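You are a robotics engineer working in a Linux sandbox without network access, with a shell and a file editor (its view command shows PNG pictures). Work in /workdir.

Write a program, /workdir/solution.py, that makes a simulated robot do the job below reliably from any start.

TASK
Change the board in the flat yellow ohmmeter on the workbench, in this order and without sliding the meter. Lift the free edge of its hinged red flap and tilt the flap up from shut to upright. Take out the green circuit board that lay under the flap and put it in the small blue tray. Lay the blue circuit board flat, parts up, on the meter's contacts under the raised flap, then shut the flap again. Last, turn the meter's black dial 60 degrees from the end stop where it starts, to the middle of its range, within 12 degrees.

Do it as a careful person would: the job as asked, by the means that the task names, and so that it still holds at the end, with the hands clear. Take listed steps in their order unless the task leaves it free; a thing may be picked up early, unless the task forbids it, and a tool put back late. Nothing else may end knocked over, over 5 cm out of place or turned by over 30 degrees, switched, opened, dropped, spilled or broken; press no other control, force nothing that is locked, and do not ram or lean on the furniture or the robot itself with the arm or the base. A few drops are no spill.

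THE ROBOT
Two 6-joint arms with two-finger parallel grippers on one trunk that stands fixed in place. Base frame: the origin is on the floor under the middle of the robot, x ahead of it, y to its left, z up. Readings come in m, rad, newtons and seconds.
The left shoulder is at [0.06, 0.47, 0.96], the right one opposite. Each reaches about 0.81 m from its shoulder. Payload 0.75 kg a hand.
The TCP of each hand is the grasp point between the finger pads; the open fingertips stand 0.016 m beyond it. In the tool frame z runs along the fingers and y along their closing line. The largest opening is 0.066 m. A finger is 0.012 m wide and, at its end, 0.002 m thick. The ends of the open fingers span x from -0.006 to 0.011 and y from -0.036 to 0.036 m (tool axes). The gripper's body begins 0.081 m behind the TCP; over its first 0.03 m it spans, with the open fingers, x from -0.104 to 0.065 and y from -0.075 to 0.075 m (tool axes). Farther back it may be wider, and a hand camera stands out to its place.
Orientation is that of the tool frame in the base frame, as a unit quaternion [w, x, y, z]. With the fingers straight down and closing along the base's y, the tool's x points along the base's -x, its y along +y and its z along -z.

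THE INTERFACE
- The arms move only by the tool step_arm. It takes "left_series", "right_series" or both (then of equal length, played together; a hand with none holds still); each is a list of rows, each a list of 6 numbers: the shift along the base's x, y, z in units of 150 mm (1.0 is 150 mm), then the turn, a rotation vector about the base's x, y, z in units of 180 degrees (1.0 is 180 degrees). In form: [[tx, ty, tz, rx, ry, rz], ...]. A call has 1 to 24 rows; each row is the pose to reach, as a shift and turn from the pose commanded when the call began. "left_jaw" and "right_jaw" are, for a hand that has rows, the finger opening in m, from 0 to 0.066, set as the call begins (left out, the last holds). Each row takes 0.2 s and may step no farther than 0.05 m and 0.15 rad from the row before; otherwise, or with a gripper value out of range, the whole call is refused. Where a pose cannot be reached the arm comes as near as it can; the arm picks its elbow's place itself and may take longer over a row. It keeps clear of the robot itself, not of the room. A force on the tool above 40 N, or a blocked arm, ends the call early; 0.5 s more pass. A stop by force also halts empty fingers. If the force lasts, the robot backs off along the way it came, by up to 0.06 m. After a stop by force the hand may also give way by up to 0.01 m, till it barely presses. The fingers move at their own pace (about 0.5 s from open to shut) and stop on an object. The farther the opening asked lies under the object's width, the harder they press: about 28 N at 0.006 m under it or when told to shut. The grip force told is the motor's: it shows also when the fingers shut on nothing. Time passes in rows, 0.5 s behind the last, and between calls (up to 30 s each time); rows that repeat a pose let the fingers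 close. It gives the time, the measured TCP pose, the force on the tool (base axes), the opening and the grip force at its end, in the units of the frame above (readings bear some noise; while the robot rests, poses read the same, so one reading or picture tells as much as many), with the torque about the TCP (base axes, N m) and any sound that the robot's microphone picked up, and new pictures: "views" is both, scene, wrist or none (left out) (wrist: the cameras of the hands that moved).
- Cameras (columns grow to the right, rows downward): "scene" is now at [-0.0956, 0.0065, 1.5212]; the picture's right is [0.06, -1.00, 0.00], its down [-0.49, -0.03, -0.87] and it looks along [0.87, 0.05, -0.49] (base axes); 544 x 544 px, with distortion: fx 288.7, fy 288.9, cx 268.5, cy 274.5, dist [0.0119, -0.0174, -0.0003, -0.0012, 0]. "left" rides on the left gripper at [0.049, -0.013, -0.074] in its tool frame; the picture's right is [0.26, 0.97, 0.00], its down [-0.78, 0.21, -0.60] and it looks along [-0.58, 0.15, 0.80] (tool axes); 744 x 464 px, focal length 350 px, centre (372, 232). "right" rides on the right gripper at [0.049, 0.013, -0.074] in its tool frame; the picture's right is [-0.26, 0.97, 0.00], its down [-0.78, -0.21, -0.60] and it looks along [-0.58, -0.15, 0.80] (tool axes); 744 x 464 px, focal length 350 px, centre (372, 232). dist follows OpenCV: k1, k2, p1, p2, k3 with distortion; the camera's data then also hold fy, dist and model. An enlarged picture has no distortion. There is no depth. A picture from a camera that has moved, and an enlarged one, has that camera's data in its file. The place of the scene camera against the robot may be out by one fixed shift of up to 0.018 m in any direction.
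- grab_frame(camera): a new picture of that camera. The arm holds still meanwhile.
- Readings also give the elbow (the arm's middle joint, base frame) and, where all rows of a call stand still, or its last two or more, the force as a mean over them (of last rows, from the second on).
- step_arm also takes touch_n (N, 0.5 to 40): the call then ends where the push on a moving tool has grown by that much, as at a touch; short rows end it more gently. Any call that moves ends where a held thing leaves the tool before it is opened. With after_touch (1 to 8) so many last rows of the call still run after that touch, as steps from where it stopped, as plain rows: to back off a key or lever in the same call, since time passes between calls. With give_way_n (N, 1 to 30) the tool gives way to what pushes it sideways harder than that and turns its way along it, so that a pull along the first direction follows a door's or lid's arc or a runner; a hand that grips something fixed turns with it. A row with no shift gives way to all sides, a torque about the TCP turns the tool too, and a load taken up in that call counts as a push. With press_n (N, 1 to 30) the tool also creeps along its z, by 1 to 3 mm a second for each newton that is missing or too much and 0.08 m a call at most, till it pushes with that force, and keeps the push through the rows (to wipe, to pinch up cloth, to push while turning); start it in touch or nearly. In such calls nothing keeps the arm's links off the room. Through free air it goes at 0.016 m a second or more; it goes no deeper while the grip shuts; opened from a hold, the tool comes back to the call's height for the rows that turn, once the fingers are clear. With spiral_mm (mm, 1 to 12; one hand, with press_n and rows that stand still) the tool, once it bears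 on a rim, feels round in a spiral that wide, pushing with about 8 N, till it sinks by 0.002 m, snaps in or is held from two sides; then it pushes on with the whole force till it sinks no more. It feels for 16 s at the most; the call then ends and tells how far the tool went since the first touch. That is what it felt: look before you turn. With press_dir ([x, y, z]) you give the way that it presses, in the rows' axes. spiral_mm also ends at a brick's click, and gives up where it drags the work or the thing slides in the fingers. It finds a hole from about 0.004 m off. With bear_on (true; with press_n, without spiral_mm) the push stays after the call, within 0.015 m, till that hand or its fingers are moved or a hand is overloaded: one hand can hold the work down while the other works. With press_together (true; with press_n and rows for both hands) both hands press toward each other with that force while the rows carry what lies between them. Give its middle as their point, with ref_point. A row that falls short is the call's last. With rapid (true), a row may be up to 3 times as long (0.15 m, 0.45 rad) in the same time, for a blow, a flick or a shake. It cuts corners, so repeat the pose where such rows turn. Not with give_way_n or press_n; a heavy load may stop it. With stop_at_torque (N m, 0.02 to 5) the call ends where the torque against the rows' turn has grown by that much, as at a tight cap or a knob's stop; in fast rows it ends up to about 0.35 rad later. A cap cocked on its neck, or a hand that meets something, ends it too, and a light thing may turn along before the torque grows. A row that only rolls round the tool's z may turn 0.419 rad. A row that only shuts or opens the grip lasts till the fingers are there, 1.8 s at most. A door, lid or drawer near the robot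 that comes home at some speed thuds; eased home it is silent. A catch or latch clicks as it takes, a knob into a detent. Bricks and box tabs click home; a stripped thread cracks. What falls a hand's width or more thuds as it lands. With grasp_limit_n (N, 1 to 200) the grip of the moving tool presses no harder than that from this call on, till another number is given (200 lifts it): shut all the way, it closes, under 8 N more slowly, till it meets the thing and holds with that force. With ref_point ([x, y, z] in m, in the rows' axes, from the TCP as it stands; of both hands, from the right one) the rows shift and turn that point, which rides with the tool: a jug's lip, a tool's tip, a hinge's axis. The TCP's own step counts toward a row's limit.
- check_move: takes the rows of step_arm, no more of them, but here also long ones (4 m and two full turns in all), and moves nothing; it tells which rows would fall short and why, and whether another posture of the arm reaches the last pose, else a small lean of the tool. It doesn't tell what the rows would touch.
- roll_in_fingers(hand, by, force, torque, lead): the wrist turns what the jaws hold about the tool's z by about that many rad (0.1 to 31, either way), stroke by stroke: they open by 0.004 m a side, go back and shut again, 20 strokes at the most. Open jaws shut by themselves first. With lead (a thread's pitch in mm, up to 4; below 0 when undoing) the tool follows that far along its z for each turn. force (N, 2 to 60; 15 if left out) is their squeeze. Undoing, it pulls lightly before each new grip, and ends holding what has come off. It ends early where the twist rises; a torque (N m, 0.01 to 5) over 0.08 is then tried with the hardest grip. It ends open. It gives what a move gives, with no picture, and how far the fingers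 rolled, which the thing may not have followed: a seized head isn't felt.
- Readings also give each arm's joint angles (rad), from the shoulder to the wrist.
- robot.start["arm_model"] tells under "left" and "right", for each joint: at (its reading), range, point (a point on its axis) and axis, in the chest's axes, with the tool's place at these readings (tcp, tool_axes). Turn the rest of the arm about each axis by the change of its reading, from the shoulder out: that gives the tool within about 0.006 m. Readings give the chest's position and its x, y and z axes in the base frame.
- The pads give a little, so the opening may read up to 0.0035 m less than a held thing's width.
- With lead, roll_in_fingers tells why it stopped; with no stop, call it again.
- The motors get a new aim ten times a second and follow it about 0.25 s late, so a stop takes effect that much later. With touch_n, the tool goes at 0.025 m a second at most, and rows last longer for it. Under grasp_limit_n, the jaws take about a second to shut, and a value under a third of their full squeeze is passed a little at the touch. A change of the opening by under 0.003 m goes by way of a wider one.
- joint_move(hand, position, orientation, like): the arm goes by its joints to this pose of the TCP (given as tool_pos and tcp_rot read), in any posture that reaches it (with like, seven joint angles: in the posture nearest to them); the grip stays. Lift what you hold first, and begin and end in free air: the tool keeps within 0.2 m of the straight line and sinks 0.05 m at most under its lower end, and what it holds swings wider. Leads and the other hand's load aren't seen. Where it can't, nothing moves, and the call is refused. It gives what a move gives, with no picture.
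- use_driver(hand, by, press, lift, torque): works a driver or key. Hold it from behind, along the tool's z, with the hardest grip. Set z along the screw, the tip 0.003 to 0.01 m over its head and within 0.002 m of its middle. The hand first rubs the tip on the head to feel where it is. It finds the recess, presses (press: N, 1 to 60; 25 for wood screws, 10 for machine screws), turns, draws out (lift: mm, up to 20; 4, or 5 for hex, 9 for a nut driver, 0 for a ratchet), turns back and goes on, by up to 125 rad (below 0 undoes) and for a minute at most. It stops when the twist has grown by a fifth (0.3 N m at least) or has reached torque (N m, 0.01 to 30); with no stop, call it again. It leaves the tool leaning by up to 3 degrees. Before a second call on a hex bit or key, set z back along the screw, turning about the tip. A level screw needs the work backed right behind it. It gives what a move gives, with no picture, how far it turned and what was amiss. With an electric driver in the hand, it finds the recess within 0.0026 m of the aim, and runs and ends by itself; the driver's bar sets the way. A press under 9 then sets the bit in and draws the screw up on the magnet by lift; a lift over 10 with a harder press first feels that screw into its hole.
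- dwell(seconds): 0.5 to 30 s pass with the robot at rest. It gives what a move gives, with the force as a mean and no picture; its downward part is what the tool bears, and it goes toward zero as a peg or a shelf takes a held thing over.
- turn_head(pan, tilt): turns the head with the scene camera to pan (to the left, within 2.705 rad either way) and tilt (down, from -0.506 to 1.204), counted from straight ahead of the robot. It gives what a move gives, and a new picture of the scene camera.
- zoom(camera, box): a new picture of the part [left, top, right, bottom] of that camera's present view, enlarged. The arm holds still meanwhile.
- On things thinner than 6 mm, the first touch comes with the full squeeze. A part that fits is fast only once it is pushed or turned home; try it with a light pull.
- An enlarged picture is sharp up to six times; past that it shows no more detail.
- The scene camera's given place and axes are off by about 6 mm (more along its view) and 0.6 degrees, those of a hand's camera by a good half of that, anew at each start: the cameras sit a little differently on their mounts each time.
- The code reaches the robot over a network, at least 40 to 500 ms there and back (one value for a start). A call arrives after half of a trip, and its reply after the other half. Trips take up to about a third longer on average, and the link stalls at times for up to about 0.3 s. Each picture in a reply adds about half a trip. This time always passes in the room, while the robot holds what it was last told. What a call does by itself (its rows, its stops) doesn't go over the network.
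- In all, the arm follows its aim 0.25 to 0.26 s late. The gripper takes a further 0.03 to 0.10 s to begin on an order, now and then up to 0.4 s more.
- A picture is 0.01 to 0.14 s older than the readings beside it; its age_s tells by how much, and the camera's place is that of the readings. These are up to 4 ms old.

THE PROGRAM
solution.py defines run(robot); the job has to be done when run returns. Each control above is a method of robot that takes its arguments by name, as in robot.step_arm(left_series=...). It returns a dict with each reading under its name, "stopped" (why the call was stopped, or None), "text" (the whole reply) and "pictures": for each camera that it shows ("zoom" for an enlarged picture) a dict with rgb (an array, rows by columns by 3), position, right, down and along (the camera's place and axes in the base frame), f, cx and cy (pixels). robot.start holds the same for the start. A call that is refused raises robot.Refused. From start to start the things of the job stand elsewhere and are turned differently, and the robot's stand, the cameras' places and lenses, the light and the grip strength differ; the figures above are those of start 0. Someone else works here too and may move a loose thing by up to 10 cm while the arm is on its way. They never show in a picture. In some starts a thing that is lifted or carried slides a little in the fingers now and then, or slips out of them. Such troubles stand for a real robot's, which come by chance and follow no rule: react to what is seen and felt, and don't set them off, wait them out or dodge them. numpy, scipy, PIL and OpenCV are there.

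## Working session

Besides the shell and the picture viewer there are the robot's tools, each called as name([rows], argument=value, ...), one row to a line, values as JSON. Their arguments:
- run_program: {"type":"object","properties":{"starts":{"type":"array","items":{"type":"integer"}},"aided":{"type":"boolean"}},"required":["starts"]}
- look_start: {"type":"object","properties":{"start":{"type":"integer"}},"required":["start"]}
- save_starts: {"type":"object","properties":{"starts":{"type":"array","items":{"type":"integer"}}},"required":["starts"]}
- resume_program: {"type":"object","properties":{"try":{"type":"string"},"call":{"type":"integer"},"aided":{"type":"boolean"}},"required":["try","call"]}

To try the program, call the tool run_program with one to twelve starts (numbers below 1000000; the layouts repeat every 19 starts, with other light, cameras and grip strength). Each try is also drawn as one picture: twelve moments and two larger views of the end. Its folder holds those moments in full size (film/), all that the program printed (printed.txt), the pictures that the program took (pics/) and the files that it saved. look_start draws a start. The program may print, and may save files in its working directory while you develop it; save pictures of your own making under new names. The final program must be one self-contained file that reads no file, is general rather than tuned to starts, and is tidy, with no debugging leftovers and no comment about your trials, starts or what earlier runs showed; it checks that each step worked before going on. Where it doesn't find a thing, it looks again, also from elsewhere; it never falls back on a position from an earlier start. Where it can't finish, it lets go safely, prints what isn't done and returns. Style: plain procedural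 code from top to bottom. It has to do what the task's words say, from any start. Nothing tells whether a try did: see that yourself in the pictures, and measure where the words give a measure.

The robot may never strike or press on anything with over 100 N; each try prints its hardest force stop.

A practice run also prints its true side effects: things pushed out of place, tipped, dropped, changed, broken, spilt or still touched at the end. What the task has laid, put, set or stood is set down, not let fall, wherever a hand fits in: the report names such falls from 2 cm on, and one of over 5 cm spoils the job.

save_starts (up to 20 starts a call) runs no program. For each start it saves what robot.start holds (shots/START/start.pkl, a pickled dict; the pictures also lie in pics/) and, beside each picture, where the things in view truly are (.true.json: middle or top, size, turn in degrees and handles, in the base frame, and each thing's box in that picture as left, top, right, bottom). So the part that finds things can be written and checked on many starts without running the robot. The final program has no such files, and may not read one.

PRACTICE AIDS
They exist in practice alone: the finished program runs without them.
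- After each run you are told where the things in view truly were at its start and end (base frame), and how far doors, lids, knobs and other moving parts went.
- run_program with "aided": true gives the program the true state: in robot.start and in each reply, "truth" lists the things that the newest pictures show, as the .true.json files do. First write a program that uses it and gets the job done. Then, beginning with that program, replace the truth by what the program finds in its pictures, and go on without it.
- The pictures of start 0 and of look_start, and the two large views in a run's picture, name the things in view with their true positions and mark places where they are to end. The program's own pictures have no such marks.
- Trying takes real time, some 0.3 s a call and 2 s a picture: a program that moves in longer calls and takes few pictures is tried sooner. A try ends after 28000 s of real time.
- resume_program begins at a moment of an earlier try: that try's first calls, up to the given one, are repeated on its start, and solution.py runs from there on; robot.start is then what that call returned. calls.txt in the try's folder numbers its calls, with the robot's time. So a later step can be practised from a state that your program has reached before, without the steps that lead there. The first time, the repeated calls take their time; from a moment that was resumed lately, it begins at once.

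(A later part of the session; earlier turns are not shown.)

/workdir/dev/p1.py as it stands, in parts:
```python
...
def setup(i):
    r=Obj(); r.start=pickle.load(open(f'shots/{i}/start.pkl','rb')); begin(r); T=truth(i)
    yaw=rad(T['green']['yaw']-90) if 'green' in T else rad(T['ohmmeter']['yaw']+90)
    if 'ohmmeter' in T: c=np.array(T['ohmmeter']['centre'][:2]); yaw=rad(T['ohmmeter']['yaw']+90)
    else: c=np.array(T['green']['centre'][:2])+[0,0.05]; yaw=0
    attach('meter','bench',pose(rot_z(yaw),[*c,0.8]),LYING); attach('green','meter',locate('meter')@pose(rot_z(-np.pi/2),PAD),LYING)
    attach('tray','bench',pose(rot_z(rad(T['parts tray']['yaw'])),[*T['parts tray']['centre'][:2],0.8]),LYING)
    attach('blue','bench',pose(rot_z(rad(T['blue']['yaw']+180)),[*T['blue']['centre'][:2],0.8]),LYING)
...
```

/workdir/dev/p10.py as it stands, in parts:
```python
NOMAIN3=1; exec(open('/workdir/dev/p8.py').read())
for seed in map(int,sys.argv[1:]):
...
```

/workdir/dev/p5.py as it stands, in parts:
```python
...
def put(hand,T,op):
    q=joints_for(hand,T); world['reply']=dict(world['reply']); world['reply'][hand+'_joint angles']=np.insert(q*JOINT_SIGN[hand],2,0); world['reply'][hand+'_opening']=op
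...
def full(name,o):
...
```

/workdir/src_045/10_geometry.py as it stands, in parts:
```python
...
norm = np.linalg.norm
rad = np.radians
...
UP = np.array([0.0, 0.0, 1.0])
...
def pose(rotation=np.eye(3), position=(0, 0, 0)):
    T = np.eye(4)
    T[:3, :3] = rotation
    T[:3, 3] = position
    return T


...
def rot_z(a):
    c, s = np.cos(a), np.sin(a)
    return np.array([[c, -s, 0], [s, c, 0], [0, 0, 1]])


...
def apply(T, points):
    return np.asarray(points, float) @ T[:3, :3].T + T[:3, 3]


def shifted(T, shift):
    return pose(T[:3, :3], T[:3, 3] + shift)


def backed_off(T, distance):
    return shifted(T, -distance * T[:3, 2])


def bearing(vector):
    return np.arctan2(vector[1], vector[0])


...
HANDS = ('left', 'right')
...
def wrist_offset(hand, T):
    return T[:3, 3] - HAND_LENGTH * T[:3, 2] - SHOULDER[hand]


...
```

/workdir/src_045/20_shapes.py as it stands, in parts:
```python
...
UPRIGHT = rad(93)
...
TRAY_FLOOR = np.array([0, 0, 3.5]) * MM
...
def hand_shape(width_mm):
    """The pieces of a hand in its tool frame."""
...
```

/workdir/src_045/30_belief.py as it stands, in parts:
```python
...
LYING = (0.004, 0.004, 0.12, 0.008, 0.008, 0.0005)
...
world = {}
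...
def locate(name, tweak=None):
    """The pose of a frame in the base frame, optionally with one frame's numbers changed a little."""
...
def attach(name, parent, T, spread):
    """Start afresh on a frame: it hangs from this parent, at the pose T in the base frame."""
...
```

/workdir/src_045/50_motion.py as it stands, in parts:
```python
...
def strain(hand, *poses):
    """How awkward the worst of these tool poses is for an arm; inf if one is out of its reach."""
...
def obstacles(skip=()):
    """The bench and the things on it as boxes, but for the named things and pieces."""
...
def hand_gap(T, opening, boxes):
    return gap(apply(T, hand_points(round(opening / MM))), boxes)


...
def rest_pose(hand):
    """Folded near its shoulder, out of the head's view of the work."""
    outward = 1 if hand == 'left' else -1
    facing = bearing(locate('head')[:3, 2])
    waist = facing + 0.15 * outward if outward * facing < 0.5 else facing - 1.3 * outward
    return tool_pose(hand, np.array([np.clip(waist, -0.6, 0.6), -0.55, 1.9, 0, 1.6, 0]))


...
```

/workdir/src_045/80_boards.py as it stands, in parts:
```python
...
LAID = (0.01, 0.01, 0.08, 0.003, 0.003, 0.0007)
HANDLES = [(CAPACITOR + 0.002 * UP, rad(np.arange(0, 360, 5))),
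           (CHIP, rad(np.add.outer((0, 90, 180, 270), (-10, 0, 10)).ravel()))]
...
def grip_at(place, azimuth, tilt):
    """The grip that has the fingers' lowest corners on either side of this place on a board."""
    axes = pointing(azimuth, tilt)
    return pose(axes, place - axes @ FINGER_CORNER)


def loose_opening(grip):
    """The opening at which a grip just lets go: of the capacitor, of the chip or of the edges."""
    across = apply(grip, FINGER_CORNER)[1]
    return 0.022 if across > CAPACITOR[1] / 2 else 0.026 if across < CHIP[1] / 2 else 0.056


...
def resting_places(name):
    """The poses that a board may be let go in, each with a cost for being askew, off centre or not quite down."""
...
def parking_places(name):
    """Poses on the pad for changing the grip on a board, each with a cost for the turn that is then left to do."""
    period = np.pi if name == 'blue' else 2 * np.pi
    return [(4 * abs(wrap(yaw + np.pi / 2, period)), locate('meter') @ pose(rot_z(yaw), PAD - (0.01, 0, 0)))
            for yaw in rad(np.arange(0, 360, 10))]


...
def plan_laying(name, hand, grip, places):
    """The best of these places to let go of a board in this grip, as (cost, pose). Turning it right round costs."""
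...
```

View /tmp/m1.png

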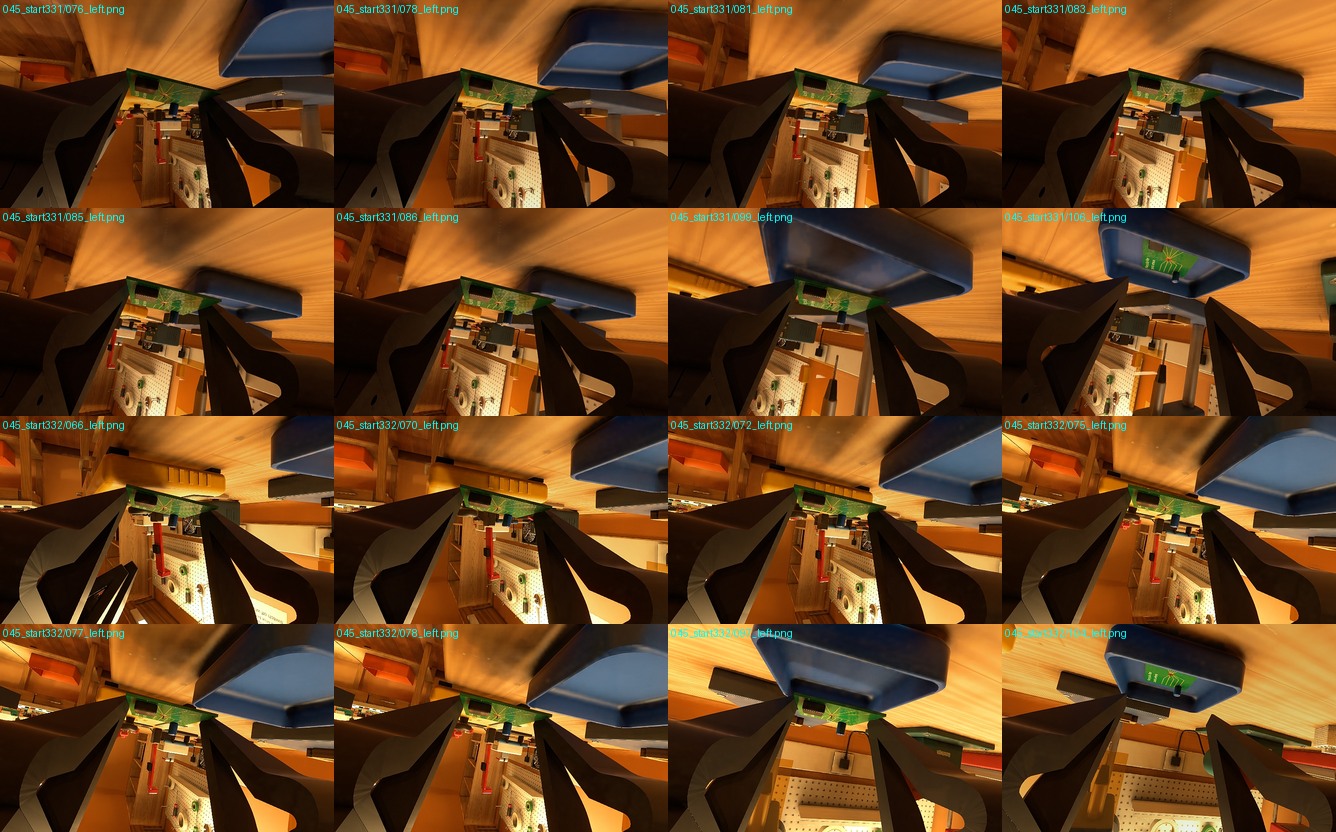

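run_program(starts=[340,341,342,344,345,346,347,362,381,400,348,349])

```text
start 340: the program ran to its end; ended at 221 s after 116 calls; force stops 0; side effects: none; picture: runs/046_start340/film.png
truly, at the start (base frame, m): ohmmeter clamp middle [0.6, -0.112, 0.871], turned to -0.0 degrees (shut 0.0, open 100.0); circuit board middle [0.608, -0.112, 0.84], turned 90.0 degrees; parts tray middle [0.659, 0.113, 0.812], turned -90.0 degrees; circuit board middle [0.691, -0.209, 0.806], turned 13.0 degrees; ohmmeter contacts top [0.608, -0.112, 0.834], turned -90.0 degrees; ohmmeter range dial middle [0.586, -0.017, 0.846], turned to -0.0 degrees (shut 0.0, open 120.0); battery middle [0.59, -0.281, 0.807], turned 180.0 degrees; ohmmeter middle [0.608, -0.062, 0.833], turned -90.0 degrees
truly, at the end (base frame, m): ohmmeter clamp middle [0.6, -0.112, 0.871], turned to -0.0 degrees (shut 0.0, open 100.0); circuit board middle [0.661, 0.112, 0.81], turned 180.0 degrees; parts tray middle [0.659, 0.112, 0.812], turned -90.0 degrees; circuit board middle [0.608, -0.112, 0.84], turned 91.0 degrees; ohmmeter contacts top [0.608, -0.112, 0.834], turned -90.0 degrees; ohmmeter range dial middle [0.585, -0.017, 0.846], turned to 59.5 degrees (shut 0.0, open 120.0)
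truly, parts that move: ohmmeter clamp turns from 0 (shut) to 100 (open) degrees: -0 at the start, -0 to 94.1 on the way, -0 at the end; ohmmeter range dial turns from 0 (shut) to 120 (open) degrees: -0 at the start, -0 to 59.5 on the way, 59.5 at the end; pillar drill chuck guard turns from 0 (shut) to 120 (open) degrees: 0 at the start, 0 to 0 on the way, 0 at the end; pillar drill chuck turns from 0 (shut) to 360 (open) degrees: 0 at the start, 0 to 0 on the way, 0 at the end; pillar drill quill slides from 0 (shut) to 60 (open) mm: -0 at the start, -0 to -0 on the way, -0 at the end; disc sander switch turns from 0 (shut) to 50 (open) degrees: -0 at the start, -0 to -0 on the way, -0 at the end; workshop bench second drawer slides from 0 (shut) to 330 (open) mm: 0 at the start, 0 to 0 on the way, 0 at the end; pillar drill feed lever turns from 0 (shut) to 90 (open) degrees: -0 at the start, -0 to -0 on the way, -0 at the end
The board is changed and the dial is set.

start 341: the program ran to its end; ended at 286 s after 144 calls; force stops 0; side effects: none; picture: runs/046_start341/film.png
truly, at the start (base frame, m): ohmmeter clamp middle [0.66, -0.16, 0.871], turned to -0.0 degrees (shut 0.0, open 100.0); circuit board middle [0.668, -0.16, 0.84], turned 90.0 degrees; parts tray middle [0.685, 0.185, 0.812], turned 25.0 degrees; circuit board middle [0.642, -0.261, 0.806], turned 103.0 degrees; ohmmeter range dial middle [0.646, -0.065, 0.846], turned to -0.0 degrees (shut 0.0, open 120.0); battery middle [0.651, -0.33, 0.807], turned -180.0 degrees
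truly, at the end (base frame, m): ohmmeter clamp middle [0.66, -0.16, 0.871], turned to -0.0 degrees (shut 0.0, open 100.0); circuit board middle [0.686, 0.176, 0.81], turned 116.0 degrees; parts tray middle [0.684, 0.184, 0.812], turned 25.0 degrees; circuit board middle [0.667, -0.16, 0.84], turned 90.0 degrees; ohmmeter range dial middle [0.646, -0.065, 0.846], turned to 60.9 degrees (shut 0.0, open 120.0); hand brush middle [0.615, -0.68, 0.839], turned 93.0 degrees
truly, parts that move: ohmmeter clamp turns from 0 (shut) to 100 (open) degrees: -0 at the start, -0 to 92.9 on the way, -0 at the end; ohmmeter range dial turns from 0 (shut) to 120 (open) degrees: -0 at the start, -0 to 60.9 on the way, 60.9 at the end; pillar drill chuck guard turns from 0 (shut) to 120 (open) degrees: 0 at the start, 0 to 0 on the way, 0 at the end; pillar drill chuck turns from 0 (shut) to 360 (open) degrees: 0 at the start, 0 to 0 on the way, 0 at the end; pillar drill quill slides from 0 (shut) to 60 (open) mm: -0 at the start, -0 to -0 on the way, -0 at the end; soldering station temperature dial turns from 0 (shut) to 180 (open) degrees: 0 at the start, 0 to 0 on the way, 0 at the end; pillar drill feed lever turns from 0 (shut) to 90 (open) degrees: -0 at the start, -0 to -0 on the way, -0 at the end; workshop bench third drawer slides from 0 (shut) to 330 (open) mm: 0 at the start, 0 to 0 on the way, 0 at the end
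The board is changed and the dial is set.

start 342: the program ran to its end; ended at 235 s after 120 calls; force stops 0; side effects: none; picture: runs/046_start342/film.png
truly, at the start (base frame, m): ohmmeter clamp middle [0.6, -0.088, 0.871], turned to -0.0 degrees (shut 0.0, open 100.0); circuit board middle [0.608, -0.088, 0.84], turned 90.0 degrees; parts tray middle [0.661, 0.14, 0.812], turned -165.0 degrees; circuit board middle [0.69, -0.218, 0.806], turned 134.0 degrees; ohmmeter range dial middle [0.586, 0.007, 0.846], turned to -0.0 degrees (shut 0.0, open 120.0); battery middle [0.59, -0.258, 0.807], turned 180.0 degrees; ohmmeter middle [0.608, -0.038, 0.833], turned -90.0 degrees
truly, at the end (base frame, m): ohmmeter clamp middle [0.6, -0.087, 0.871], turned to -0.0 degrees (shut 0.0, open 100.0); circuit board middle [0.663, 0.128, 0.81], turned 105.0 degrees; parts tray middle [0.661, 0.14, 0.812], turned -165.0 degrees; circuit board middle [0.61, -0.089, 0.84], turned 90.0 degrees; ohmmeter contacts top [0.608, -0.087, 0.834], turned -90.0 degrees; ohmmeter range dial middle [0.586, 0.008, 0.846], turned to 60.1 degrees (shut 0.0, open 120.0); hand brush middle [0.615, -0.58, 0.839], turned 93.0 degrees
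truly, parts that move: ohmmeter clamp turns from 0 (shut) to 100 (open) degrees: -0 at the start, -0 to 94.7 on the way, -0 at the end; ohmmeter range dial turns from 0 (shut) to 120 (open) degrees: -0 at the start, -0 to 60.1 on the way, 60.1 at the end; pillar drill chuck guard turns from 0 (shut) to 120 (open) degrees: 0 at the start, 0 to 0 on the way, 0 at the end; pillar drill chuck turns from 0 (shut) to 360 (open) degrees: 0 at the start, 0 to 0 on the way, 0 at the end; pillar drill quill slides from 0 (shut) to 60 (open) mm: -0 at the start, -0 to -0 on the way, -0 at the end; pillar drill feed lever turns from 0 (shut) to 90 (open) degrees: -0 at the start, -0 to -0 on the way, -0 at the end; workshop bench third drawer slides from 0 (shut) to 330 (open) mm: 0 at the start, 0 to 0 on the way, 0 at the end; soldering station temperature dial turns from 0 (shut) to 180 (open) degrees: 0 at the start, 0 to 0 on the way, 0 at the end
The board is changed and the dial is set.

start 344: the program ran to its end; ended at 220 s after 108 calls; force stops 0; side effects: none; picture: runs/046_start344/film.png
truly, at the start (base frame, m): ohmmeter clamp middle [0.6, -0.063, 0.871], turned to -0.0 degrees (shut 0.0, open 100.0); circuit board middle [0.608, -0.063, 0.84], turned 90.0 degrees; parts tray middle [0.664, 0.188, 0.812], turned -152.0 degrees; circuit board middle [0.696, -0.166, 0.806], turned -24.0 degrees; ohmmeter contacts top [0.608, -0.063, 0.834], turned -90.0 degrees; ohmmeter range dial middle [0.586, 0.032, 0.846], turned to -0.0 degrees (shut 0.0, open 120.0); battery middle [0.59, -0.233, 0.807], turned -180.0 degrees; ohmmeter middle [0.608, -0.013, 0.833], turned -90.0 degrees
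truly, at the end (base frame, m): ohmmeter clamp middle [0.6, -0.062, 0.871], turned to -0.0 degrees (shut 0.0, open 100.0); circuit board middle [0.66, 0.184, 0.81], turned 117.0 degrees; parts tray middle [0.661, 0.187, 0.812], turned -152.0 degrees; circuit board middle [0.603, -0.063, 0.84], turned -89.0 degrees; ohmmeter contacts top [0.608, -0.062, 0.834], turned -90.0 degrees; ohmmeter range dial middle [0.586, 0.032, 0.846], turned to 59.8 degrees (shut 0.0, open 120.0)
truly, parts that move: ohmmeter clamp turns from 0 (shut) to 100 (open) degrees: -0 at the start, -0 to 92.5 on the way, -0 at the end; ohmmeter range dial turns from 0 (shut) to 120 (open) degrees: -0 at the start, -0 to 59.8 on the way, 59.8 at the end; pillar drill chuck guard turns from 0 (shut) to 120 (open) degrees: 0 at the start, 0 to 0 on the way, 0 at the end; pillar drill chuck turns from 0 (shut) to 360 (open) degrees: 0 at the start, 0 to 0 on the way, 0 at the end; pillar drill quill slides from 0 (shut) to 60 (open) mm: -0 at the start, -0 to -0 on the way, -0 at the end; pillar drill feed lever turns from 0 (shut) to 90 (open) degrees: -0 at the start, -0 to -0 on the way, -0 at the end; disc sander switch turns from 0 (shut) to 50 (open) degrees: -0 at the start, -0 to -0 on the way, -0 at the end; workshop bench third drawer slides from 0 (shut) to 330 (open) mm: 0 at the start, 0 to 0 on the way, 0 at the end
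The board is changed and the dial is set.

start 345: the program ran to its end; ended at 317 s after 134 calls; force stops 0; side effects: none; picture: runs/046_start345/film.png
truly, at the start (base frame, m): ohmmeter clamp middle [0.6, -0.135, 0.871], turned to -0.0 degrees (shut 0.0, open 100.0); circuit board middle [0.608, -0.135, 0.84], turned 90.0 degrees; parts tray middle [0.624, 0.131, 0.812], turned 136.0 degrees; circuit board middle [0.725, -0.237, 0.806], turned 168.0 degrees; ohmmeter range dial middle [0.586, -0.04, 0.846], turned to -0.0 degrees (shut 0.0, open 120.0); ohmmeter middle [0.608, -0.085, 0.833], turned -90.0 degrees
truly, at the end (base frame, m): ohmmeter clamp middle [0.6, -0.134, 0.871], turned to -0.0 degrees (shut 0.0, open 100.0); circuit board middle [0.624, 0.128, 0.81], turned 129.0 degrees; parts tray middle [0.624, 0.131, 0.812], turned 136.0 degrees; circuit board middle [0.605, -0.134, 0.84], turned -89.0 degrees; ohmmeter contacts top [0.608, -0.134, 0.834], turned -90.0 degrees; ohmmeter range dial middle [0.586, -0.039, 0.846], turned to 60.2 degrees (shut 0.0, open 120.0)
truly, parts that move: ohmmeter clamp turns from 0 (shut) to 100 (open) degrees: -0 at the start, -0 to 92.6 on the way, -0 at the end; ohmmeter range dial turns from 0 (shut) to 120 (open) degrees: -0 at the start, -0 to 60.2 on the way, 60.2 at the end; pillar drill chuck guard turns from 0 (shut) to 120 (open) degrees: 0 at the start, 0 to 0 on the way, 0 at the end; pillar drill chuck turns from 0 (shut) to 360 (open) degrees: 0 at the start, 0 to 0 on the way, 0 at the end; pillar drill quill slides from 0 (shut) to 60 (open) mm: -0 at the start, -0 to -0 on the way, -0 at the end; disc sander switch turns from 0 (shut) to 50 (open) degrees: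 -0 at the start, -0 to -0 on the way, -0 at the end; workshop bench second drawer slides from 0 (shut) to 330 (open) mm: 0 at the start, 0 to 0 on the way, 0 at the end; pillar drill feed lever turns from 0 (shut) to 90 (open) degrees: -0 at the start, -0 to -0 on the way, -0 at the end
The board is changed and the dial is set.

start 346: the program ran to its end; ended at 113 s after 59 calls; force stops 0; side effects: none; picture: runs/046_start346/film.png
truly, at the start (base frame, m): ohmmeter clamp middle [0.6, -0.04, 0.871], turned to -0.0 degrees (shut 0.0, open 100.0); circuit board middle [0.608, -0.04, 0.84], turned 90.0 degrees; parts tray middle [0.686, 0.218, 0.812], turned 162.0 degrees; circuit board middle [0.7, -0.15, 0.806], turned 83.0 degrees; ohmmeter range dial middle [0.586, 0.055, 0.846], turned to -0.0 degrees (shut 0.0, open 120.0); battery middle [0.59, -0.21, 0.807], turned 180.0 degrees; ohmmeter middle [0.608, 0.01, 0.833], turned -90.0 degrees
truly, at the end (base frame, m): ohmmeter clamp middle [0.661, -0.04, 0.926], turned to 93.7 degrees (shut 0.0, open 100.0); circuit board middle [0.679, 0.222, 0.81], turned 73.0 degrees; parts tray middle [0.686, 0.218, 0.812], turned 162.0 degrees; circuit board middle [0.758, -0.132, 0.806], turned 80.0 degrees; ohmmeter contacts top [0.608, -0.04, 0.834], turned -90.0 degrees; ohmmeter range dial middle [0.586, 0.055, 0.846], turned to 0.0 degrees (shut 0.0, open 120.0); hand brush middle [0.615, -0.53, 0.839], turned 93.0 degrees
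truly, parts that move: ohmmeter clamp turns from 0 (shut) to 100 (open) degrees: -0 at the start, -0 to 93.7 on the way, 93.7 at the end; ohmmeter range dial turns from 0 (shut) to 120 (open) degrees: -0 at the start, -0 to -0 on the way, 0 at the end; pillar drill chuck guard turns from 0 (shut) to 120 (open) degrees: 0 at the start, 0 to 0 on the way, 0 at the end; pillar drill chuck turns from 0 (shut) to 360 (open) degrees: 0 at the start, 0 to 0 on the way, 0 at the end; pillar drill quill slides from 0 (shut) to 60 (open) mm: -0 at the start, -0 to -0 on the way, -0 at the end; pillar drill feed lever turns from 0 (shut) to 90 (open) degrees: -0 at the start, -0 to -0 on the way, -0 at the end; soldering station temperature dial turns from 0 (shut) to 180 (open) degrees: 0 at the start, 0 to 0 on the way, 0 at the end; workshop bench third drawer slides from 0 (shut) to 330 (open) mm: 0 at the start, 0 to 0 on the way, 0 at the end
Trouble: the blue board is out of reach.
Trouble: the blue board is out of reach.
Trouble: the blue board is out of reach.
Not done: lay the blue board on the contacts, shut the flap, turn the dial, confirm the result.

start 347: the program ran to its end; ended at 242 s after 110 calls; force stops 0; side effects: none; picture: runs/046_start347/film.png
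truly, at the start (base frame, m): ohmmeter clamp middle [0.6, -0.074, 0.871], turned to -0.0 degrees (shut 0.0, open 100.0); circuit board middle [0.608, -0.074, 0.84], turned 90.0 degrees; parts tray middle [0.646, 0.19, 0.812], turned -76.0 degrees; circuit board middle [0.698, -0.229, 0.806], turned 12.0 degrees; ohmmeter range dial middle [0.586, 0.021, 0.846], turned to -0.0 degrees (shut 0.0, open 120.0); ohmmeter middle [0.608, -0.024, 0.833], turned -90.0 degrees; battery middle [0.59, -0.244, 0.807], turned -180.0 degrees
truly, at the end (base frame, m): ohmmeter clamp middle [0.6, -0.074, 0.871], turned to -0.0 degrees (shut 0.0, open 100.0); circuit board middle [0.655, 0.192, 0.81], turned -165.0 degrees; parts tray middle [0.647, 0.189, 0.812], turned -76.0 degrees; circuit board middle [0.61, -0.072, 0.84], turned 91.0 degrees; ohmmeter contacts top [0.608, -0.074, 0.834], turned -90.0 degrees; ohmmeter range dial middle [0.586, 0.021, 0.846], turned to 59.5 degrees (shut 0.0, open 120.0); hand brush middle [0.615, -0.68, 0.839], turned 93.0 degrees
truly, parts that move: ohmmeter clamp turns from 0 (shut) to 100 (open) degrees: -0 at the start, -0 to 93.5 on the way, -0 at the end; ohmmeter range dial turns from 0 (shut) to 120 (open) degrees: -0 at the start, -0 to 59.5 on the way, 59.5 at the end; pillar drill chuck guard turns from 0 (shut) to 120 (open) degrees: 0 at the start, 0 to 0 on the way, 0 at the end; pillar drill chuck turns from 0 (shut) to 360 (open) degrees: 0 at the start, 0 to 0 on the way, 0 at the end; pillar drill quill slides from 0 (shut) to 60 (open) mm: -0 at the start, -0 to -0 on the way, -0 at the end; pillar drill feed lever turns from 0 (shut) to 90 (open) degrees: -0 at the start, -0 to -0 on the way, -0 at the end; workshop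 bench third drawer slides from 0 (shut) to 330 (open) mm: 0 at the start, 0 to 0 on the way, 0 at the end; soldering station temperature dial turns from 0 (shut) to 180 (open) degrees: 0 at the start, 0 to 0 on the way, 0 at the end
The board is changed and the dial is set.

start 362: the program ran to its end; ended at 348 s after 159 calls; force stops 0; side effects: none; picture: runs/046_start362/film.png
truly, at the start (base frame, m): ohmmeter clamp middle [0.402, 0.518, 0.871], turned to -0.0 degrees (shut 0.0, open 100.0); circuit board middle [0.407, 0.523, 0.84], turned 135.0 degrees; parts tray middle [0.183, 0.733, 0.812], turned 48.0 degrees; circuit board middle [0.579, 0.518, 0.806], turned -72.0 degrees; ohmmeter contacts top [0.407, 0.523, 0.834], turned -45.0 degrees; ohmmeter range dial middle [0.325, 0.575, 0.846], turned to -0.0 degrees (shut 0.0, open 120.0); ohmmeter middle [0.372, 0.559, 0.833], turned -45.0 degrees; battery middle [0.515, 0.39, 0.807], turned -135.0 degrees; pillar drill chuck guard middle [0.495, 0.744, 0.966], turned to 0.0 degrees (shut 0.0, open 120.0); pillar drill quill middle [0.523, 0.778, 1.038], slid to -0.0 (shut 0.0, open 0.06); pillar drill chuck middle [0.523, 0.778, 0.957], turned to 0.0 degrees (shut 0.0, open 360.0)
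truly, at the end (base frame, m): ohmmeter clamp middle [0.401, 0.519, 0.871], turned to -0.0 degrees (shut 0.0, open 100.0); circuit board middle [0.183, 0.736, 0.81], turned -132.0 degrees; parts tray middle [0.183, 0.733, 0.812], turned 48.0 degrees; circuit board middle [0.408, 0.522, 0.84], turned -47.0 degrees; ohmmeter range dial middle [0.325, 0.577, 0.846], turned to 58.5 degrees (shut 0.0, open 120.0); ohmmeter middle [0.372, 0.56, 0.833], turned -46.0 degrees; battery middle [0.515, 0.39, 0.807], turned -135.0 degrees
truly, parts that move: ohmmeter clamp turns from 0 (shut) to 100 (open) degrees: -0 at the start, -0 to 93.1 on the way, -0 at the end; ohmmeter range dial turns from 0 (shut) to 120 (open) degrees: -0 at the start, -0 to 58.5 on the way, 58.5 at the end; pillar drill chuck guard turns from 0 (shut) to 120 (open) degrees: 0 at the start, 0 to 0 on the way, 0 at the end; pillar drill quill slides from 0 (shut) to 60 (open) mm: -0 at the start, -0 to -0 on the way, -0 at the end; pillar drill chuck turns from 0 (shut) to 360 (open) degrees: 0 at the start, 0 to 0 on the way, 0 at the end; workshop bench second drawer slides from 0 (shut) to 330 (open) mm: 0 at the start, 0 to 0 on the way, 0 at the end; disc sander disc turns from 0 (shut) to 360 (open) degrees: -0 at the start, -0 to -0 on the way, -0 at the end; pillar drill feed lever turns from 0 (shut) to 90 (open) degrees: -0 at the start, -0 to -0 on the way, -0 at the end
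Trouble: the tray cannot be found.
The board is changed and the dial is set.

start 381: the program ran to its end; ended at 228 s after 109 calls; force stops 0; side effects: none; picture: runs/046_start381/film.png
truly, at the start (base frame, m): ohmmeter clamp middle [0.402, 0.518, 0.871], turned to -0.0 degrees (shut 0.0, open 100.0); circuit board middle [0.407, 0.523, 0.84], turned 135.0 degrees; parts tray middle [0.183, 0.733, 0.812], turned 48.0 degrees; circuit board middle [0.579, 0.518, 0.806], turned -72.0 degrees; ohmmeter contacts top [0.407, 0.523, 0.834], turned -45.0 degrees; ohmmeter range dial middle [0.325, 0.575, 0.846], turned to -0.0 degrees (shut 0.0, open 120.0); battery middle [0.515, 0.39, 0.807], turned -135.0 degrees; ohmmeter middle [0.372, 0.559, 0.833], turned -45.0 degrees; pillar drill switch middle [0.491, 0.746, 1.07], turned to -0.0 degrees (shut 0.0, open 50.0)
truly, at the end (base frame, m): ohmmeter clamp middle [0.401, 0.519, 0.871], turned to -0.0 degrees (shut 0.0, open 100.0); circuit board middle [0.184, 0.734, 0.81], turned -131.0 degrees; parts tray middle [0.183, 0.733, 0.812], turned 48.0 degrees; circuit board middle [0.407, 0.525, 0.84], turned -46.0 degrees; ohmmeter range dial middle [0.325, 0.578, 0.846], turned to 59.2 degrees (shut 0.0, open 120.0); ohmmeter middle [0.372, 0.56, 0.833], turned -46.0 degrees; battery middle [0.515, 0.39, 0.807], turned -135.0 degrees
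truly, parts that move: ohmmeter clamp turns from 0 (shut) to 100 (open) degrees: -0 at the start, -0 to 93 on the way, -0 at the end; ohmmeter range dial turns from 0 (shut) to 120 (open) degrees: -0 at the start, -0 to 59.2 on the way, 59.2 at the end; pillar drill switch turns from 0 (shut) to 50 (open) degrees: -0 at the start, -0 to -0 on the way, -0 at the end; pillar drill chuck guard turns from 0 (shut) to 120 (open) degrees: 0 at the start, 0 to 0 on the way, 0 at the end; pillar drill chuck turns from 0 (shut) to 360 (open) degrees: 0 at the start, 0 to 0 on the way, 0 at the end; pillar drill quill slides from 0 (shut) to 60 (open) mm: -0 at the start, -0 to -0 on the way, -0 at the end; pillar drill feed lever turns from 0 (shut) to 90 (open) degrees: -0 at the start, -0 to -0 on the way, -0 at the end; workshop bench third drawer slides from 0 (shut) to 330 (open) mm: 0 at the start, 0 to 0 on the way, 0 at the end
The board is changed and the dial is set.

start 400: the program ran to its end; ended at 342 s after 134 calls; force stops 0; side effects: none; picture: runs/046_start400/film.png
truly, at the start (base frame, m): ohmmeter clamp middle [0.402, 0.518, 0.871], turned to -0.0 degrees (shut 0.0, open 100.0); circuit board middle [0.407, 0.523, 0.84], turned 135.0 degrees; parts tray middle [0.183, 0.733, 0.812], turned 48.0 degrees; circuit board middle [0.579, 0.518, 0.806], turned -72.0 degrees; ohmmeter contacts top [0.407, 0.523, 0.834], turned -45.0 degrees; ohmmeter range dial middle [0.325, 0.575, 0.846], turned to -0.0 degrees (shut 0.0, open 120.0); battery middle [0.515, 0.39, 0.807], turned -135.0 degrees; ohmmeter middle [0.372, 0.559, 0.833], turned -45.0 degrees
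truly, at the end (base frame, m): ohmmeter clamp middle [0.401, 0.519, 0.871], turned to -0.0 degrees (shut 0.0, open 100.0); circuit board middle [0.181, 0.735, 0.81], turned 143.0 degrees; parts tray middle [0.183, 0.733, 0.812], turned 48.0 degrees; circuit board middle [0.408, 0.522, 0.84], turned -46.0 degrees; ohmmeter range dial middle [0.325, 0.577, 0.846], turned to 57.8 degrees (shut 0.0, open 120.0); ohmmeter middle [0.372, 0.56, 0.833], turned -46.0 degrees; battery middle [0.515, 0.39, 0.807], turned -135.0 degrees
truly, parts that move: ohmmeter clamp turns from 0 (shut) to 100 (open) degrees: -0 at the start, -0 to 92.6 on the way, -0 at the end; ohmmeter range dial turns from 0 (shut) to 120 (open) degrees: -0 at the start, -0 to 57.8 on the way, 57.8 at the end; pillar drill chuck guard turns from 0 (shut) to 120 (open) degrees: 0 at the start, 0 to 0 on the way, 0 at the end; pillar drill chuck turns from 0 (shut) to 360 (open) degrees: 0 at the start, 0 to 0 on the way, 0 at the end; pillar drill quill slides from 0 (shut) to 60 (open) mm: -0 at the start, -0 to -0 on the way, -0 at the end; pillar drill feed lever turns from 0 (shut) to 90 (open) degrees: -0 at the start, -0 to -0 on the way, -0 at the end; workshop bench third drawer slides from 0 (shut) to 330 (open) mm: 0 at the start, 0 to 0 on the way, 0 at the end; soldering station temperature dial turns from 0 (shut) to 180 (open) degrees: 0 at the start, 0 to 0 on the way, 0 at the end
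The board is changed and the dial is set.

start 348: the program ran to its end; ended at 232 s after 117 calls; force stops 0; side effects: none; picture: runs/046_start348/film.png
truly, at the start (base frame, m): ohmmeter clamp middle [0.6, -0.111, 0.871], turned to -0.0 degrees (shut 0.0, open 100.0); circuit board middle [0.608, -0.111, 0.84], turned 90.0 degrees; parts tray middle [0.659, 0.231, 0.812], turned 52.0 degrees; circuit board middle [0.686, -0.233, 0.806], turned -115.0 degrees; ohmmeter range dial middle [0.586, -0.016, 0.846], turned to -0.0 degrees (shut 0.0, open 120.0); battery middle [0.59, -0.281, 0.807], turned -180.0 degrees; ohmmeter middle [0.608, -0.061, 0.833], turned -90.0 degrees
truly, at the end (base frame, m): ohmmeter clamp middle [0.6, -0.11, 0.871], turned to -0.0 degrees (shut 0.0, open 100.0); circuit board middle [0.667, 0.225, 0.81], turned 143.0 degrees; parts tray middle [0.66, 0.227, 0.812], turned 52.0 degrees; circuit board middle [0.604, -0.111, 0.84], turned -90.0 degrees; ohmmeter contacts top [0.608, -0.11, 0.834], turned -90.0 degrees; ohmmeter range dial middle [0.585, -0.015, 0.846], turned to 60.0 degrees (shut 0.0, open 120.0)
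truly, parts that move: ohmmeter clamp turns from 0 (shut) to 100 (open) degrees: -0 at the start, -0 to 91.9 on the way, -0 at the end; ohmmeter range dial turns from 0 (shut) to 120 (open) degrees: -0 at the start, -0 to 60 on the way, 60 at the end; pillar drill chuck guard turns from 0 (shut) to 120 (open) degrees: 0 at the start, 0 to 0 on the way, 0 at the end; pillar drill chuck turns from 0 (shut) to 360 (open) degrees: 0 at the start, 0 to 0 on the way, 0 at the end; pillar drill quill slides from 0 (shut) to 60 (open) mm: -0 at the start, -0 to -0 on the way, -0 at the end; pillar drill feed lever turns from 0 (shut) to 90 (open) degrees: -0 at the start, -0 to -0 on the way, -0 at the end; pillar drill switch turns from 0 (shut) to 50 (open) degrees: -0 at the start, -0 to -0 on the way, -0 at the end; workshop bench third drawer slides from 0 (shut) to 330 (open) mm: 0 at the start, 0 to 0 on the way, 0 at the end
The board is changed and the dial is set.

start 349: the program ran to its end; ended at 242 s after 111 calls; force stops 0; side effects: none; picture: runs/046_start349/film.png
truly, at the start (base frame, m): ohmmeter clamp middle [0.6, -0.045, 0.871], turned to -0.0 degrees (shut 0.0, open 100.0); circuit board middle [0.608, -0.045, 0.84], turned 90.0 degrees; parts tray middle [0.588, 0.208, 0.812], turned 90.0 degrees; circuit board middle [0.579, -0.165, 0.806], turned 3.0 degrees; ohmmeter range dial middle [0.586, 0.05, 0.846], turned to -0.0 degrees (shut 0.0, open 120.0); battery middle [0.59, -0.215, 0.807], turned -180.0 degrees; ohmmeter middle [0.608, 0.005, 0.833], turned -90.0 degrees
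truly, at the end (base frame, m): ohmmeter clamp middle [0.6, -0.044, 0.871], turned to -0.0 degrees (shut 0.0, open 100.0); circuit board middle [0.593, 0.207, 0.81], turned -179.0 degrees; parts tray middle [0.589, 0.207, 0.812], turned 90.0 degrees; circuit board middle [0.607, -0.046, 0.84], turned 90.0 degrees; ohmmeter contacts top [0.608, -0.044, 0.834], turned -90.0 degrees; ohmmeter range dial middle [0.586, 0.051, 0.846], turned to 60.0 degrees (shut 0.0, open 120.0); hand brush middle [0.615, -0.68, 0.839], turned 93.0 degrees
truly, parts that move: ohmmeter clamp turns from 0 (shut) to 100 (open) degrees: -0 at the start, -0 to 92.6 on the way, -0 at the end; ohmmeter range dial turns from 0 (shut) to 120 (open) degrees: -0 at the start, -0 to 60 on the way, 60 at the end; pillar drill chuck guard turns from 0 (shut) to 120 (open) degrees: 0 at the start, 0 to 0 on the way, 0 at the end; pillar drill chuck turns from 0 (shut) to 360 (open) degrees: 0 at the start, 0 to 0 on the way, 0 at the end; pillar drill quill slides from 0 (shut) to 60 (open) mm: -0 at the start, -0 to -0 on the way, -0 at the end; pillar drill feed lever turns from 0 (shut) to 90 (open) degrees: -0 at the start, -0 to -0 on the way, -0 at the end; disc sander switch turns from 0 (shut) to 50 (open) degrees: -0 at the start, -0 to -0 on the way, -0 at the end; workshop bench third drawer slides from 0 (shut) to 330 (open) mm: 0 at the start, 0 to 0 on the way, 0 at the end
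The board is changed and the dial is set.
```

```bash
cd /workdir
cat dev/p1.py | head -40; cat src/10_geometry.py | sed -n 1,122p; grep -n "FINGER_CORNER\|^def hand_shape" -A0 src/*.py | head; sed -n '/^def hand_shape/,/^def hand_points/p' src/20_shapes.py
```

```text
exec(open('/workdir/dev/lib.py').read())
sys.path.insert(0,'dev'); from layouts import truth
def setup(i):
    r=Obj(); r.start=pickle.load(open(f'shots/{i}/start.pkl','rb')); begin(r); T=truth(i)
    yaw=rad(T['green']['yaw']-90) if 'green' in T else rad(T['ohmmeter']['yaw']+90)
    if 'ohmmeter' in T: c=np.array(T['ohmmeter']['centre'][:2]); yaw=rad(T['ohmmeter']['yaw']+90)
    else: c=np.array(T['green']['centre'][:2])+[0,0.05]; yaw=0
    attach('meter','bench',pose(rot_z(yaw),[*c,0.8]),LYING); attach('green','meter',locate('meter')@pose(rot_z(-np.pi/2),PAD),LYING)
    attach('tray','bench',pose(rot_z(rad(T['parts tray']['yaw'])),[*T['parts tray']['centre'][:2],0.8]),LYING)
    attach('blue','bench',pose(rot_z(rad(T['blue']['yaw']+180)),[*T['blue']['centre'][:2],0.8]),LYING)
if __name__=='__main__':
  for i in range(19):
    setup(i); t=time.time(); h,f=plan_fork(); world['flap']=UPRIGHT
    b=obstacles(skip=('flap','tab'))
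    hand,grip=cheapest(picks('green',locate('green')))
    print(i,h,np.degrees(f[:2]),f[2],'%.1f'%(hand_gap(fork_pose(rad(-6),*f),FORK_OPENING,b)*1000),[joints_for(h,fork_pose(a,*f)).round(1).tolist() for a in(0,UPRIGHT)],hand,round(np.degrees(bearing(grip[:3,2]))-90),round(np.degrees(np.arccos(-grip[2,2]))),'%.1fs'%(time.time()-t))
"""Change the board in the ohmmeter: raise the flap, swap the boards, shut the flap, set the dial.

Everything is located by fitting outline models to the camera pictures. One Kalman filter holds the poses
of the things together with the errors of the arms' joint readings and of the cameras' mounts.
Lengths are in metres and angles in radians, except where a name or a table says otherwise.
"""
import functools
import itertools

import cv2
import numpy as np
from scipy.spatial import ConvexHull
from scipy.spatial.transform import Rotation

inv = np.linalg.inv
norm = np.linalg.norm
rad = np.radians
MM = 0.001
UP = np.array([0.0, 0.0, 1.0])


# ---------------------------------------------------------------- poses

def pose(rotation=np.eye(3), position=(0, 0, 0)):
    T = np.eye(4)
    T[:3, :3] = rotation
    T[:3, 3] = position
    return T


def rot_y(a):
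    c, s = np.cos(a), np.sin(a)
    return np.array([[c, 0, s], [0, 1, 0], [-s, 0, c]])


def rot_z(a):
    c, s = np.cos(a), np.sin(a)
    return np.array([[c, -s, 0], [s, c, 0], [0, 0, 1]])


def small_pose(step):
    """The pose given by a rotation vector and a shift, six numbers in all."""
    return pose(cv2.Rodrigues(np.array(step[:3], float))[0], step[3:])


def pose_step(T):
    return np.r_[Rotation.from_matrix(T[:3, :3]).as_rotvec(), T[:3, 3]]


def apply(T, points):
    return np.asarray(points, float) @ T[:3, :3].T + T[:3, 3]


def shifted(T, shift):
    return pose(T[:3, :3], T[:3, 3] + shift)


def backed_off(T, distance):
    return shifted(T, -distance * T[:3, 2])


def bearing(vector):
    return np.arctan2(vector[1], vector[0])


def wrap(angle, period=2 * np.pi):
    return (angle + period / 2) % period - period / 2


def between(poses, stride, turn):
    """Poses along the straight legs from the first pose to the last, in steps no larger than given."""
    path = []
    for A, B in zip(poses, poses[1:]):
        step = pose_step(inv(A) @ B)
        count = max(1, int(np.ceil(max(norm(step[3:]) / stride, norm(step[:3]) / turn))))
        path += [A @ small_pose(step * i / count) for i in range(1, count + 1)]
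    return path


def pointing(azimuth, tilt):
    """Tool axes with the fingers leaning from straight down toward an azimuth and closing level."""
    return rot_z(azimuth) @ rot_y(np.pi - tilt)


# ---------------------------------------------------------------- arms

HANDS = ('left', 'right')
SHOULDER = {'left': np.array([0.06, 0.47, 0.96]), 'right': np.array([0.06, -0.47, 0.96])}
JOINT_SIGN = {'left': np.array([-1, 1, 1, -1, 1, -1]), 'right': np.ones(6)}
UPPER_ARM = np.array([0.05955, 0.0, 0.3])
FOREARM = 0.3
HAND_LENGTH = 0.1997
WRIST_REACH = 0.598
JOINT_LOW = np.array([-2.9, -1.6, 0.3, -2.9, 0.12, -2.9])
JOINT_HIGH = np.array([2.9, 1.18, 2.9, 2.9, 2.1, 2.9])
WIDE_OPEN = 0.066


def tool_pose(hand, q):
    upper = rot_z(q[0]) @ rot_y(q[1])
    lower = upper @ rot_y(q[2])
    axes = lower @ rot_z(q[3]) @ rot_y(q[4]) @ rot_z(q[5])
    return pose(axes, SHOULDER[hand] + upper @ UPPER_ARM + FOREARM * lower[:, 2] + HAND_LENGTH * axes[:, 2])


def wrist_offset(hand, T):
    return T[:3, 3] - HAND_LENGTH * T[:3, 2] - SHOULDER[hand]


def joints_for(hand, T):
    """Joint angles for a tool pose, elbow up and wrist bent down; the arm is stretched if it is too far."""
    wrist = wrist_offset(hand, T)
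    upper = norm(UPPER_ARM)
    crook = np.arctan2(UPPER_ARM[0], UPPER_ARM[2])
    bend = np.arccos(np.clip((wrist @ wrist - upper ** 2 - FOREARM ** 2) / (2 * upper * FOREARM), -1, 0.997))
    waist = bearing(wrist)
    lift = np.arctan2(norm(wrist[:2]), wrist[2]) - np.arctan2(FOREARM * np.sin(bend), upper + FOREARM * np.cos(bend))
    W = (rot_z(waist) @ rot_y(lift + bend)).T @ T[:3, :3]
    return np.array([waist, lift - crook, bend + crook, np.arctan2(W[1, 2], W[0, 2]),
                     np.arccos(np.clip(W[2, 2], -1, 1)), np.arctan2(W[2, 1], -W[2, 0])])


src/20_shapes.py:17:FINGER_CORNER = np.array([8.4, 0, 16]) * MM
--
src/20_shapes.py:83:def hand_shape(width_mm):
--
src/80_boards.py:18:    return pose(axes, place - axes @ FINGER_CORNER)
--
src/80_boards.py:23:    across = apply(grip, FINGER_CORNER)[1]
--
src/80_boards.py:63:    under = max(0, least_tip_height - apply(grip, FINGER_CORNER)[2]) * UP
def hand_shape(width_mm):
    """The pieces of a hand in its tool frame."""
    sections = [(16, -1.6, 8.4, 0, 1.65), (-30, -17.7, 17.8, 4.4, 21.4),
                (-60, -30, 30, 4.4, 36), (-81, -30, 30, 4.4, 36)]
    pieces = []
    for side in (-1, 1):
        rings = [np.array([[x, side * (width_mm / 2 + y), z] for x in (x0, x1) for y in (y0, y1)]) * MM
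                 for z, x0, x1, y0, y1 in sections]
        pieces += [part('tip', np.vstack(rings[:2]), 'black'), part('finger', np.vstack(rings[1:]))]
    return pieces + [part('rail', box(-32, 32, -75, 75, -111, -81)), part('lens', box(30, 65, -32, 32, -111, -70)),
                     part('block', box(-106, -30, -23, 23, -135, -94)),
                     part('wrist', box(-35, 35, -35, 35, -230, -111))]


def surface_points(piece, spacing):
    points = []
    for a, b, c in piece['faces']:
        count = int(max(norm(b - a), norm(c - a), norm(c - b)) / spacing) + 1
        i, j = np.nonzero(np.add.outer(range(count + 1), range(count + 1)) <= count)
        points.append(a + (np.outer(i, b - a) + np.outer(j, c - a)) / count)
    points = np.vstack(points)
    return np.vstack([piece['points'], points[np.unique(np.round(points / spacing), axis=0, return_index=True)[1]]])


@functools.lru_cache(maxsize=None)
def hand_points(width_mm):
```

```bash
cd /workdir && cat > dev/t346.py <<'E'
NOMAIN3=1; exec(open('/workdir/dev/p8.py').read())
setup(4); attach('green','tray',locate('tray')@pose(position=TRAY_FLOOR),LAID)
attach('blue','bench',pose(rot_z(rad(-100)),(0.758,-0.132,0.8)),LYING)
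for h in HANDS: put(h,rest_pose(h),0.066)
world['flap']=UPRIGHT
name='blue'; hand='right'
board, boxes = locate(name), obstacles(skip=(name, 'bench', 'pad'))
resting=resting_places(name); parking=parking_places(name)
body = np.vstack([piece['points'] for piece in hand_shape(0)[4:]])
for hi,(place,azimuths) in enumerate(HANDLES):
  for az in azimuths:
    for tilt in rad(np.arange(45,74,4)):
        grip=grip_at(place,az,tilt); T=board@grip
        c=strain(hand,T,backed_off(T,0.05),shifted(T,0.03*UP))
        if c==np.inf: continue
        if hi==0 and round(np.degrees(az))%10: continue
        print('h%d az %.0f tilt %.0f r %.0f strain %.1f gap %.0f body %.0f'%(hi,np.degrees(bearing(T[:3,2])),np.degrees(tilt),1000*norm(wrist_offset(hand,T)),c,1000*hand_gap(T,loose_opening(grip),boxes),1000*(apply(T,body)[:,2].min()-0.8)),'lay %.1f park %.1f'%(plan_laying(name,hand,grip,resting)[0],plan_laying(name,hand,grip,parking)[0]))
o=[]; print(full('blue',o),*o)
E
python3 dev/t346.py; ls runs/046_start346/pics | grep png | tr '\n' ' '
```

```text
False blue NONE 0s
000_left.png 000_right.png 000_scene.png 001_scene.png 004_scene.png 005_zoom.png 006_scene.png 007_zoom.png 008_scene.png 009_zoom.png 010_zoom.png 011_scene.png 012_zoom.png 015_left.png 019_right.png 021_zoom.png 024_right.png 026_right.png 036_zoom.png 042_left.png 044_left.png 049_left.png 052_left.png 053_left.png 054_zoom.png 060_left.png 065_right.png 067_zoom.png 068_zoom.png 069_zoom.png 072_zoom.png 073_zoom.png 074_zoom.png 075_zoom.png 
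```

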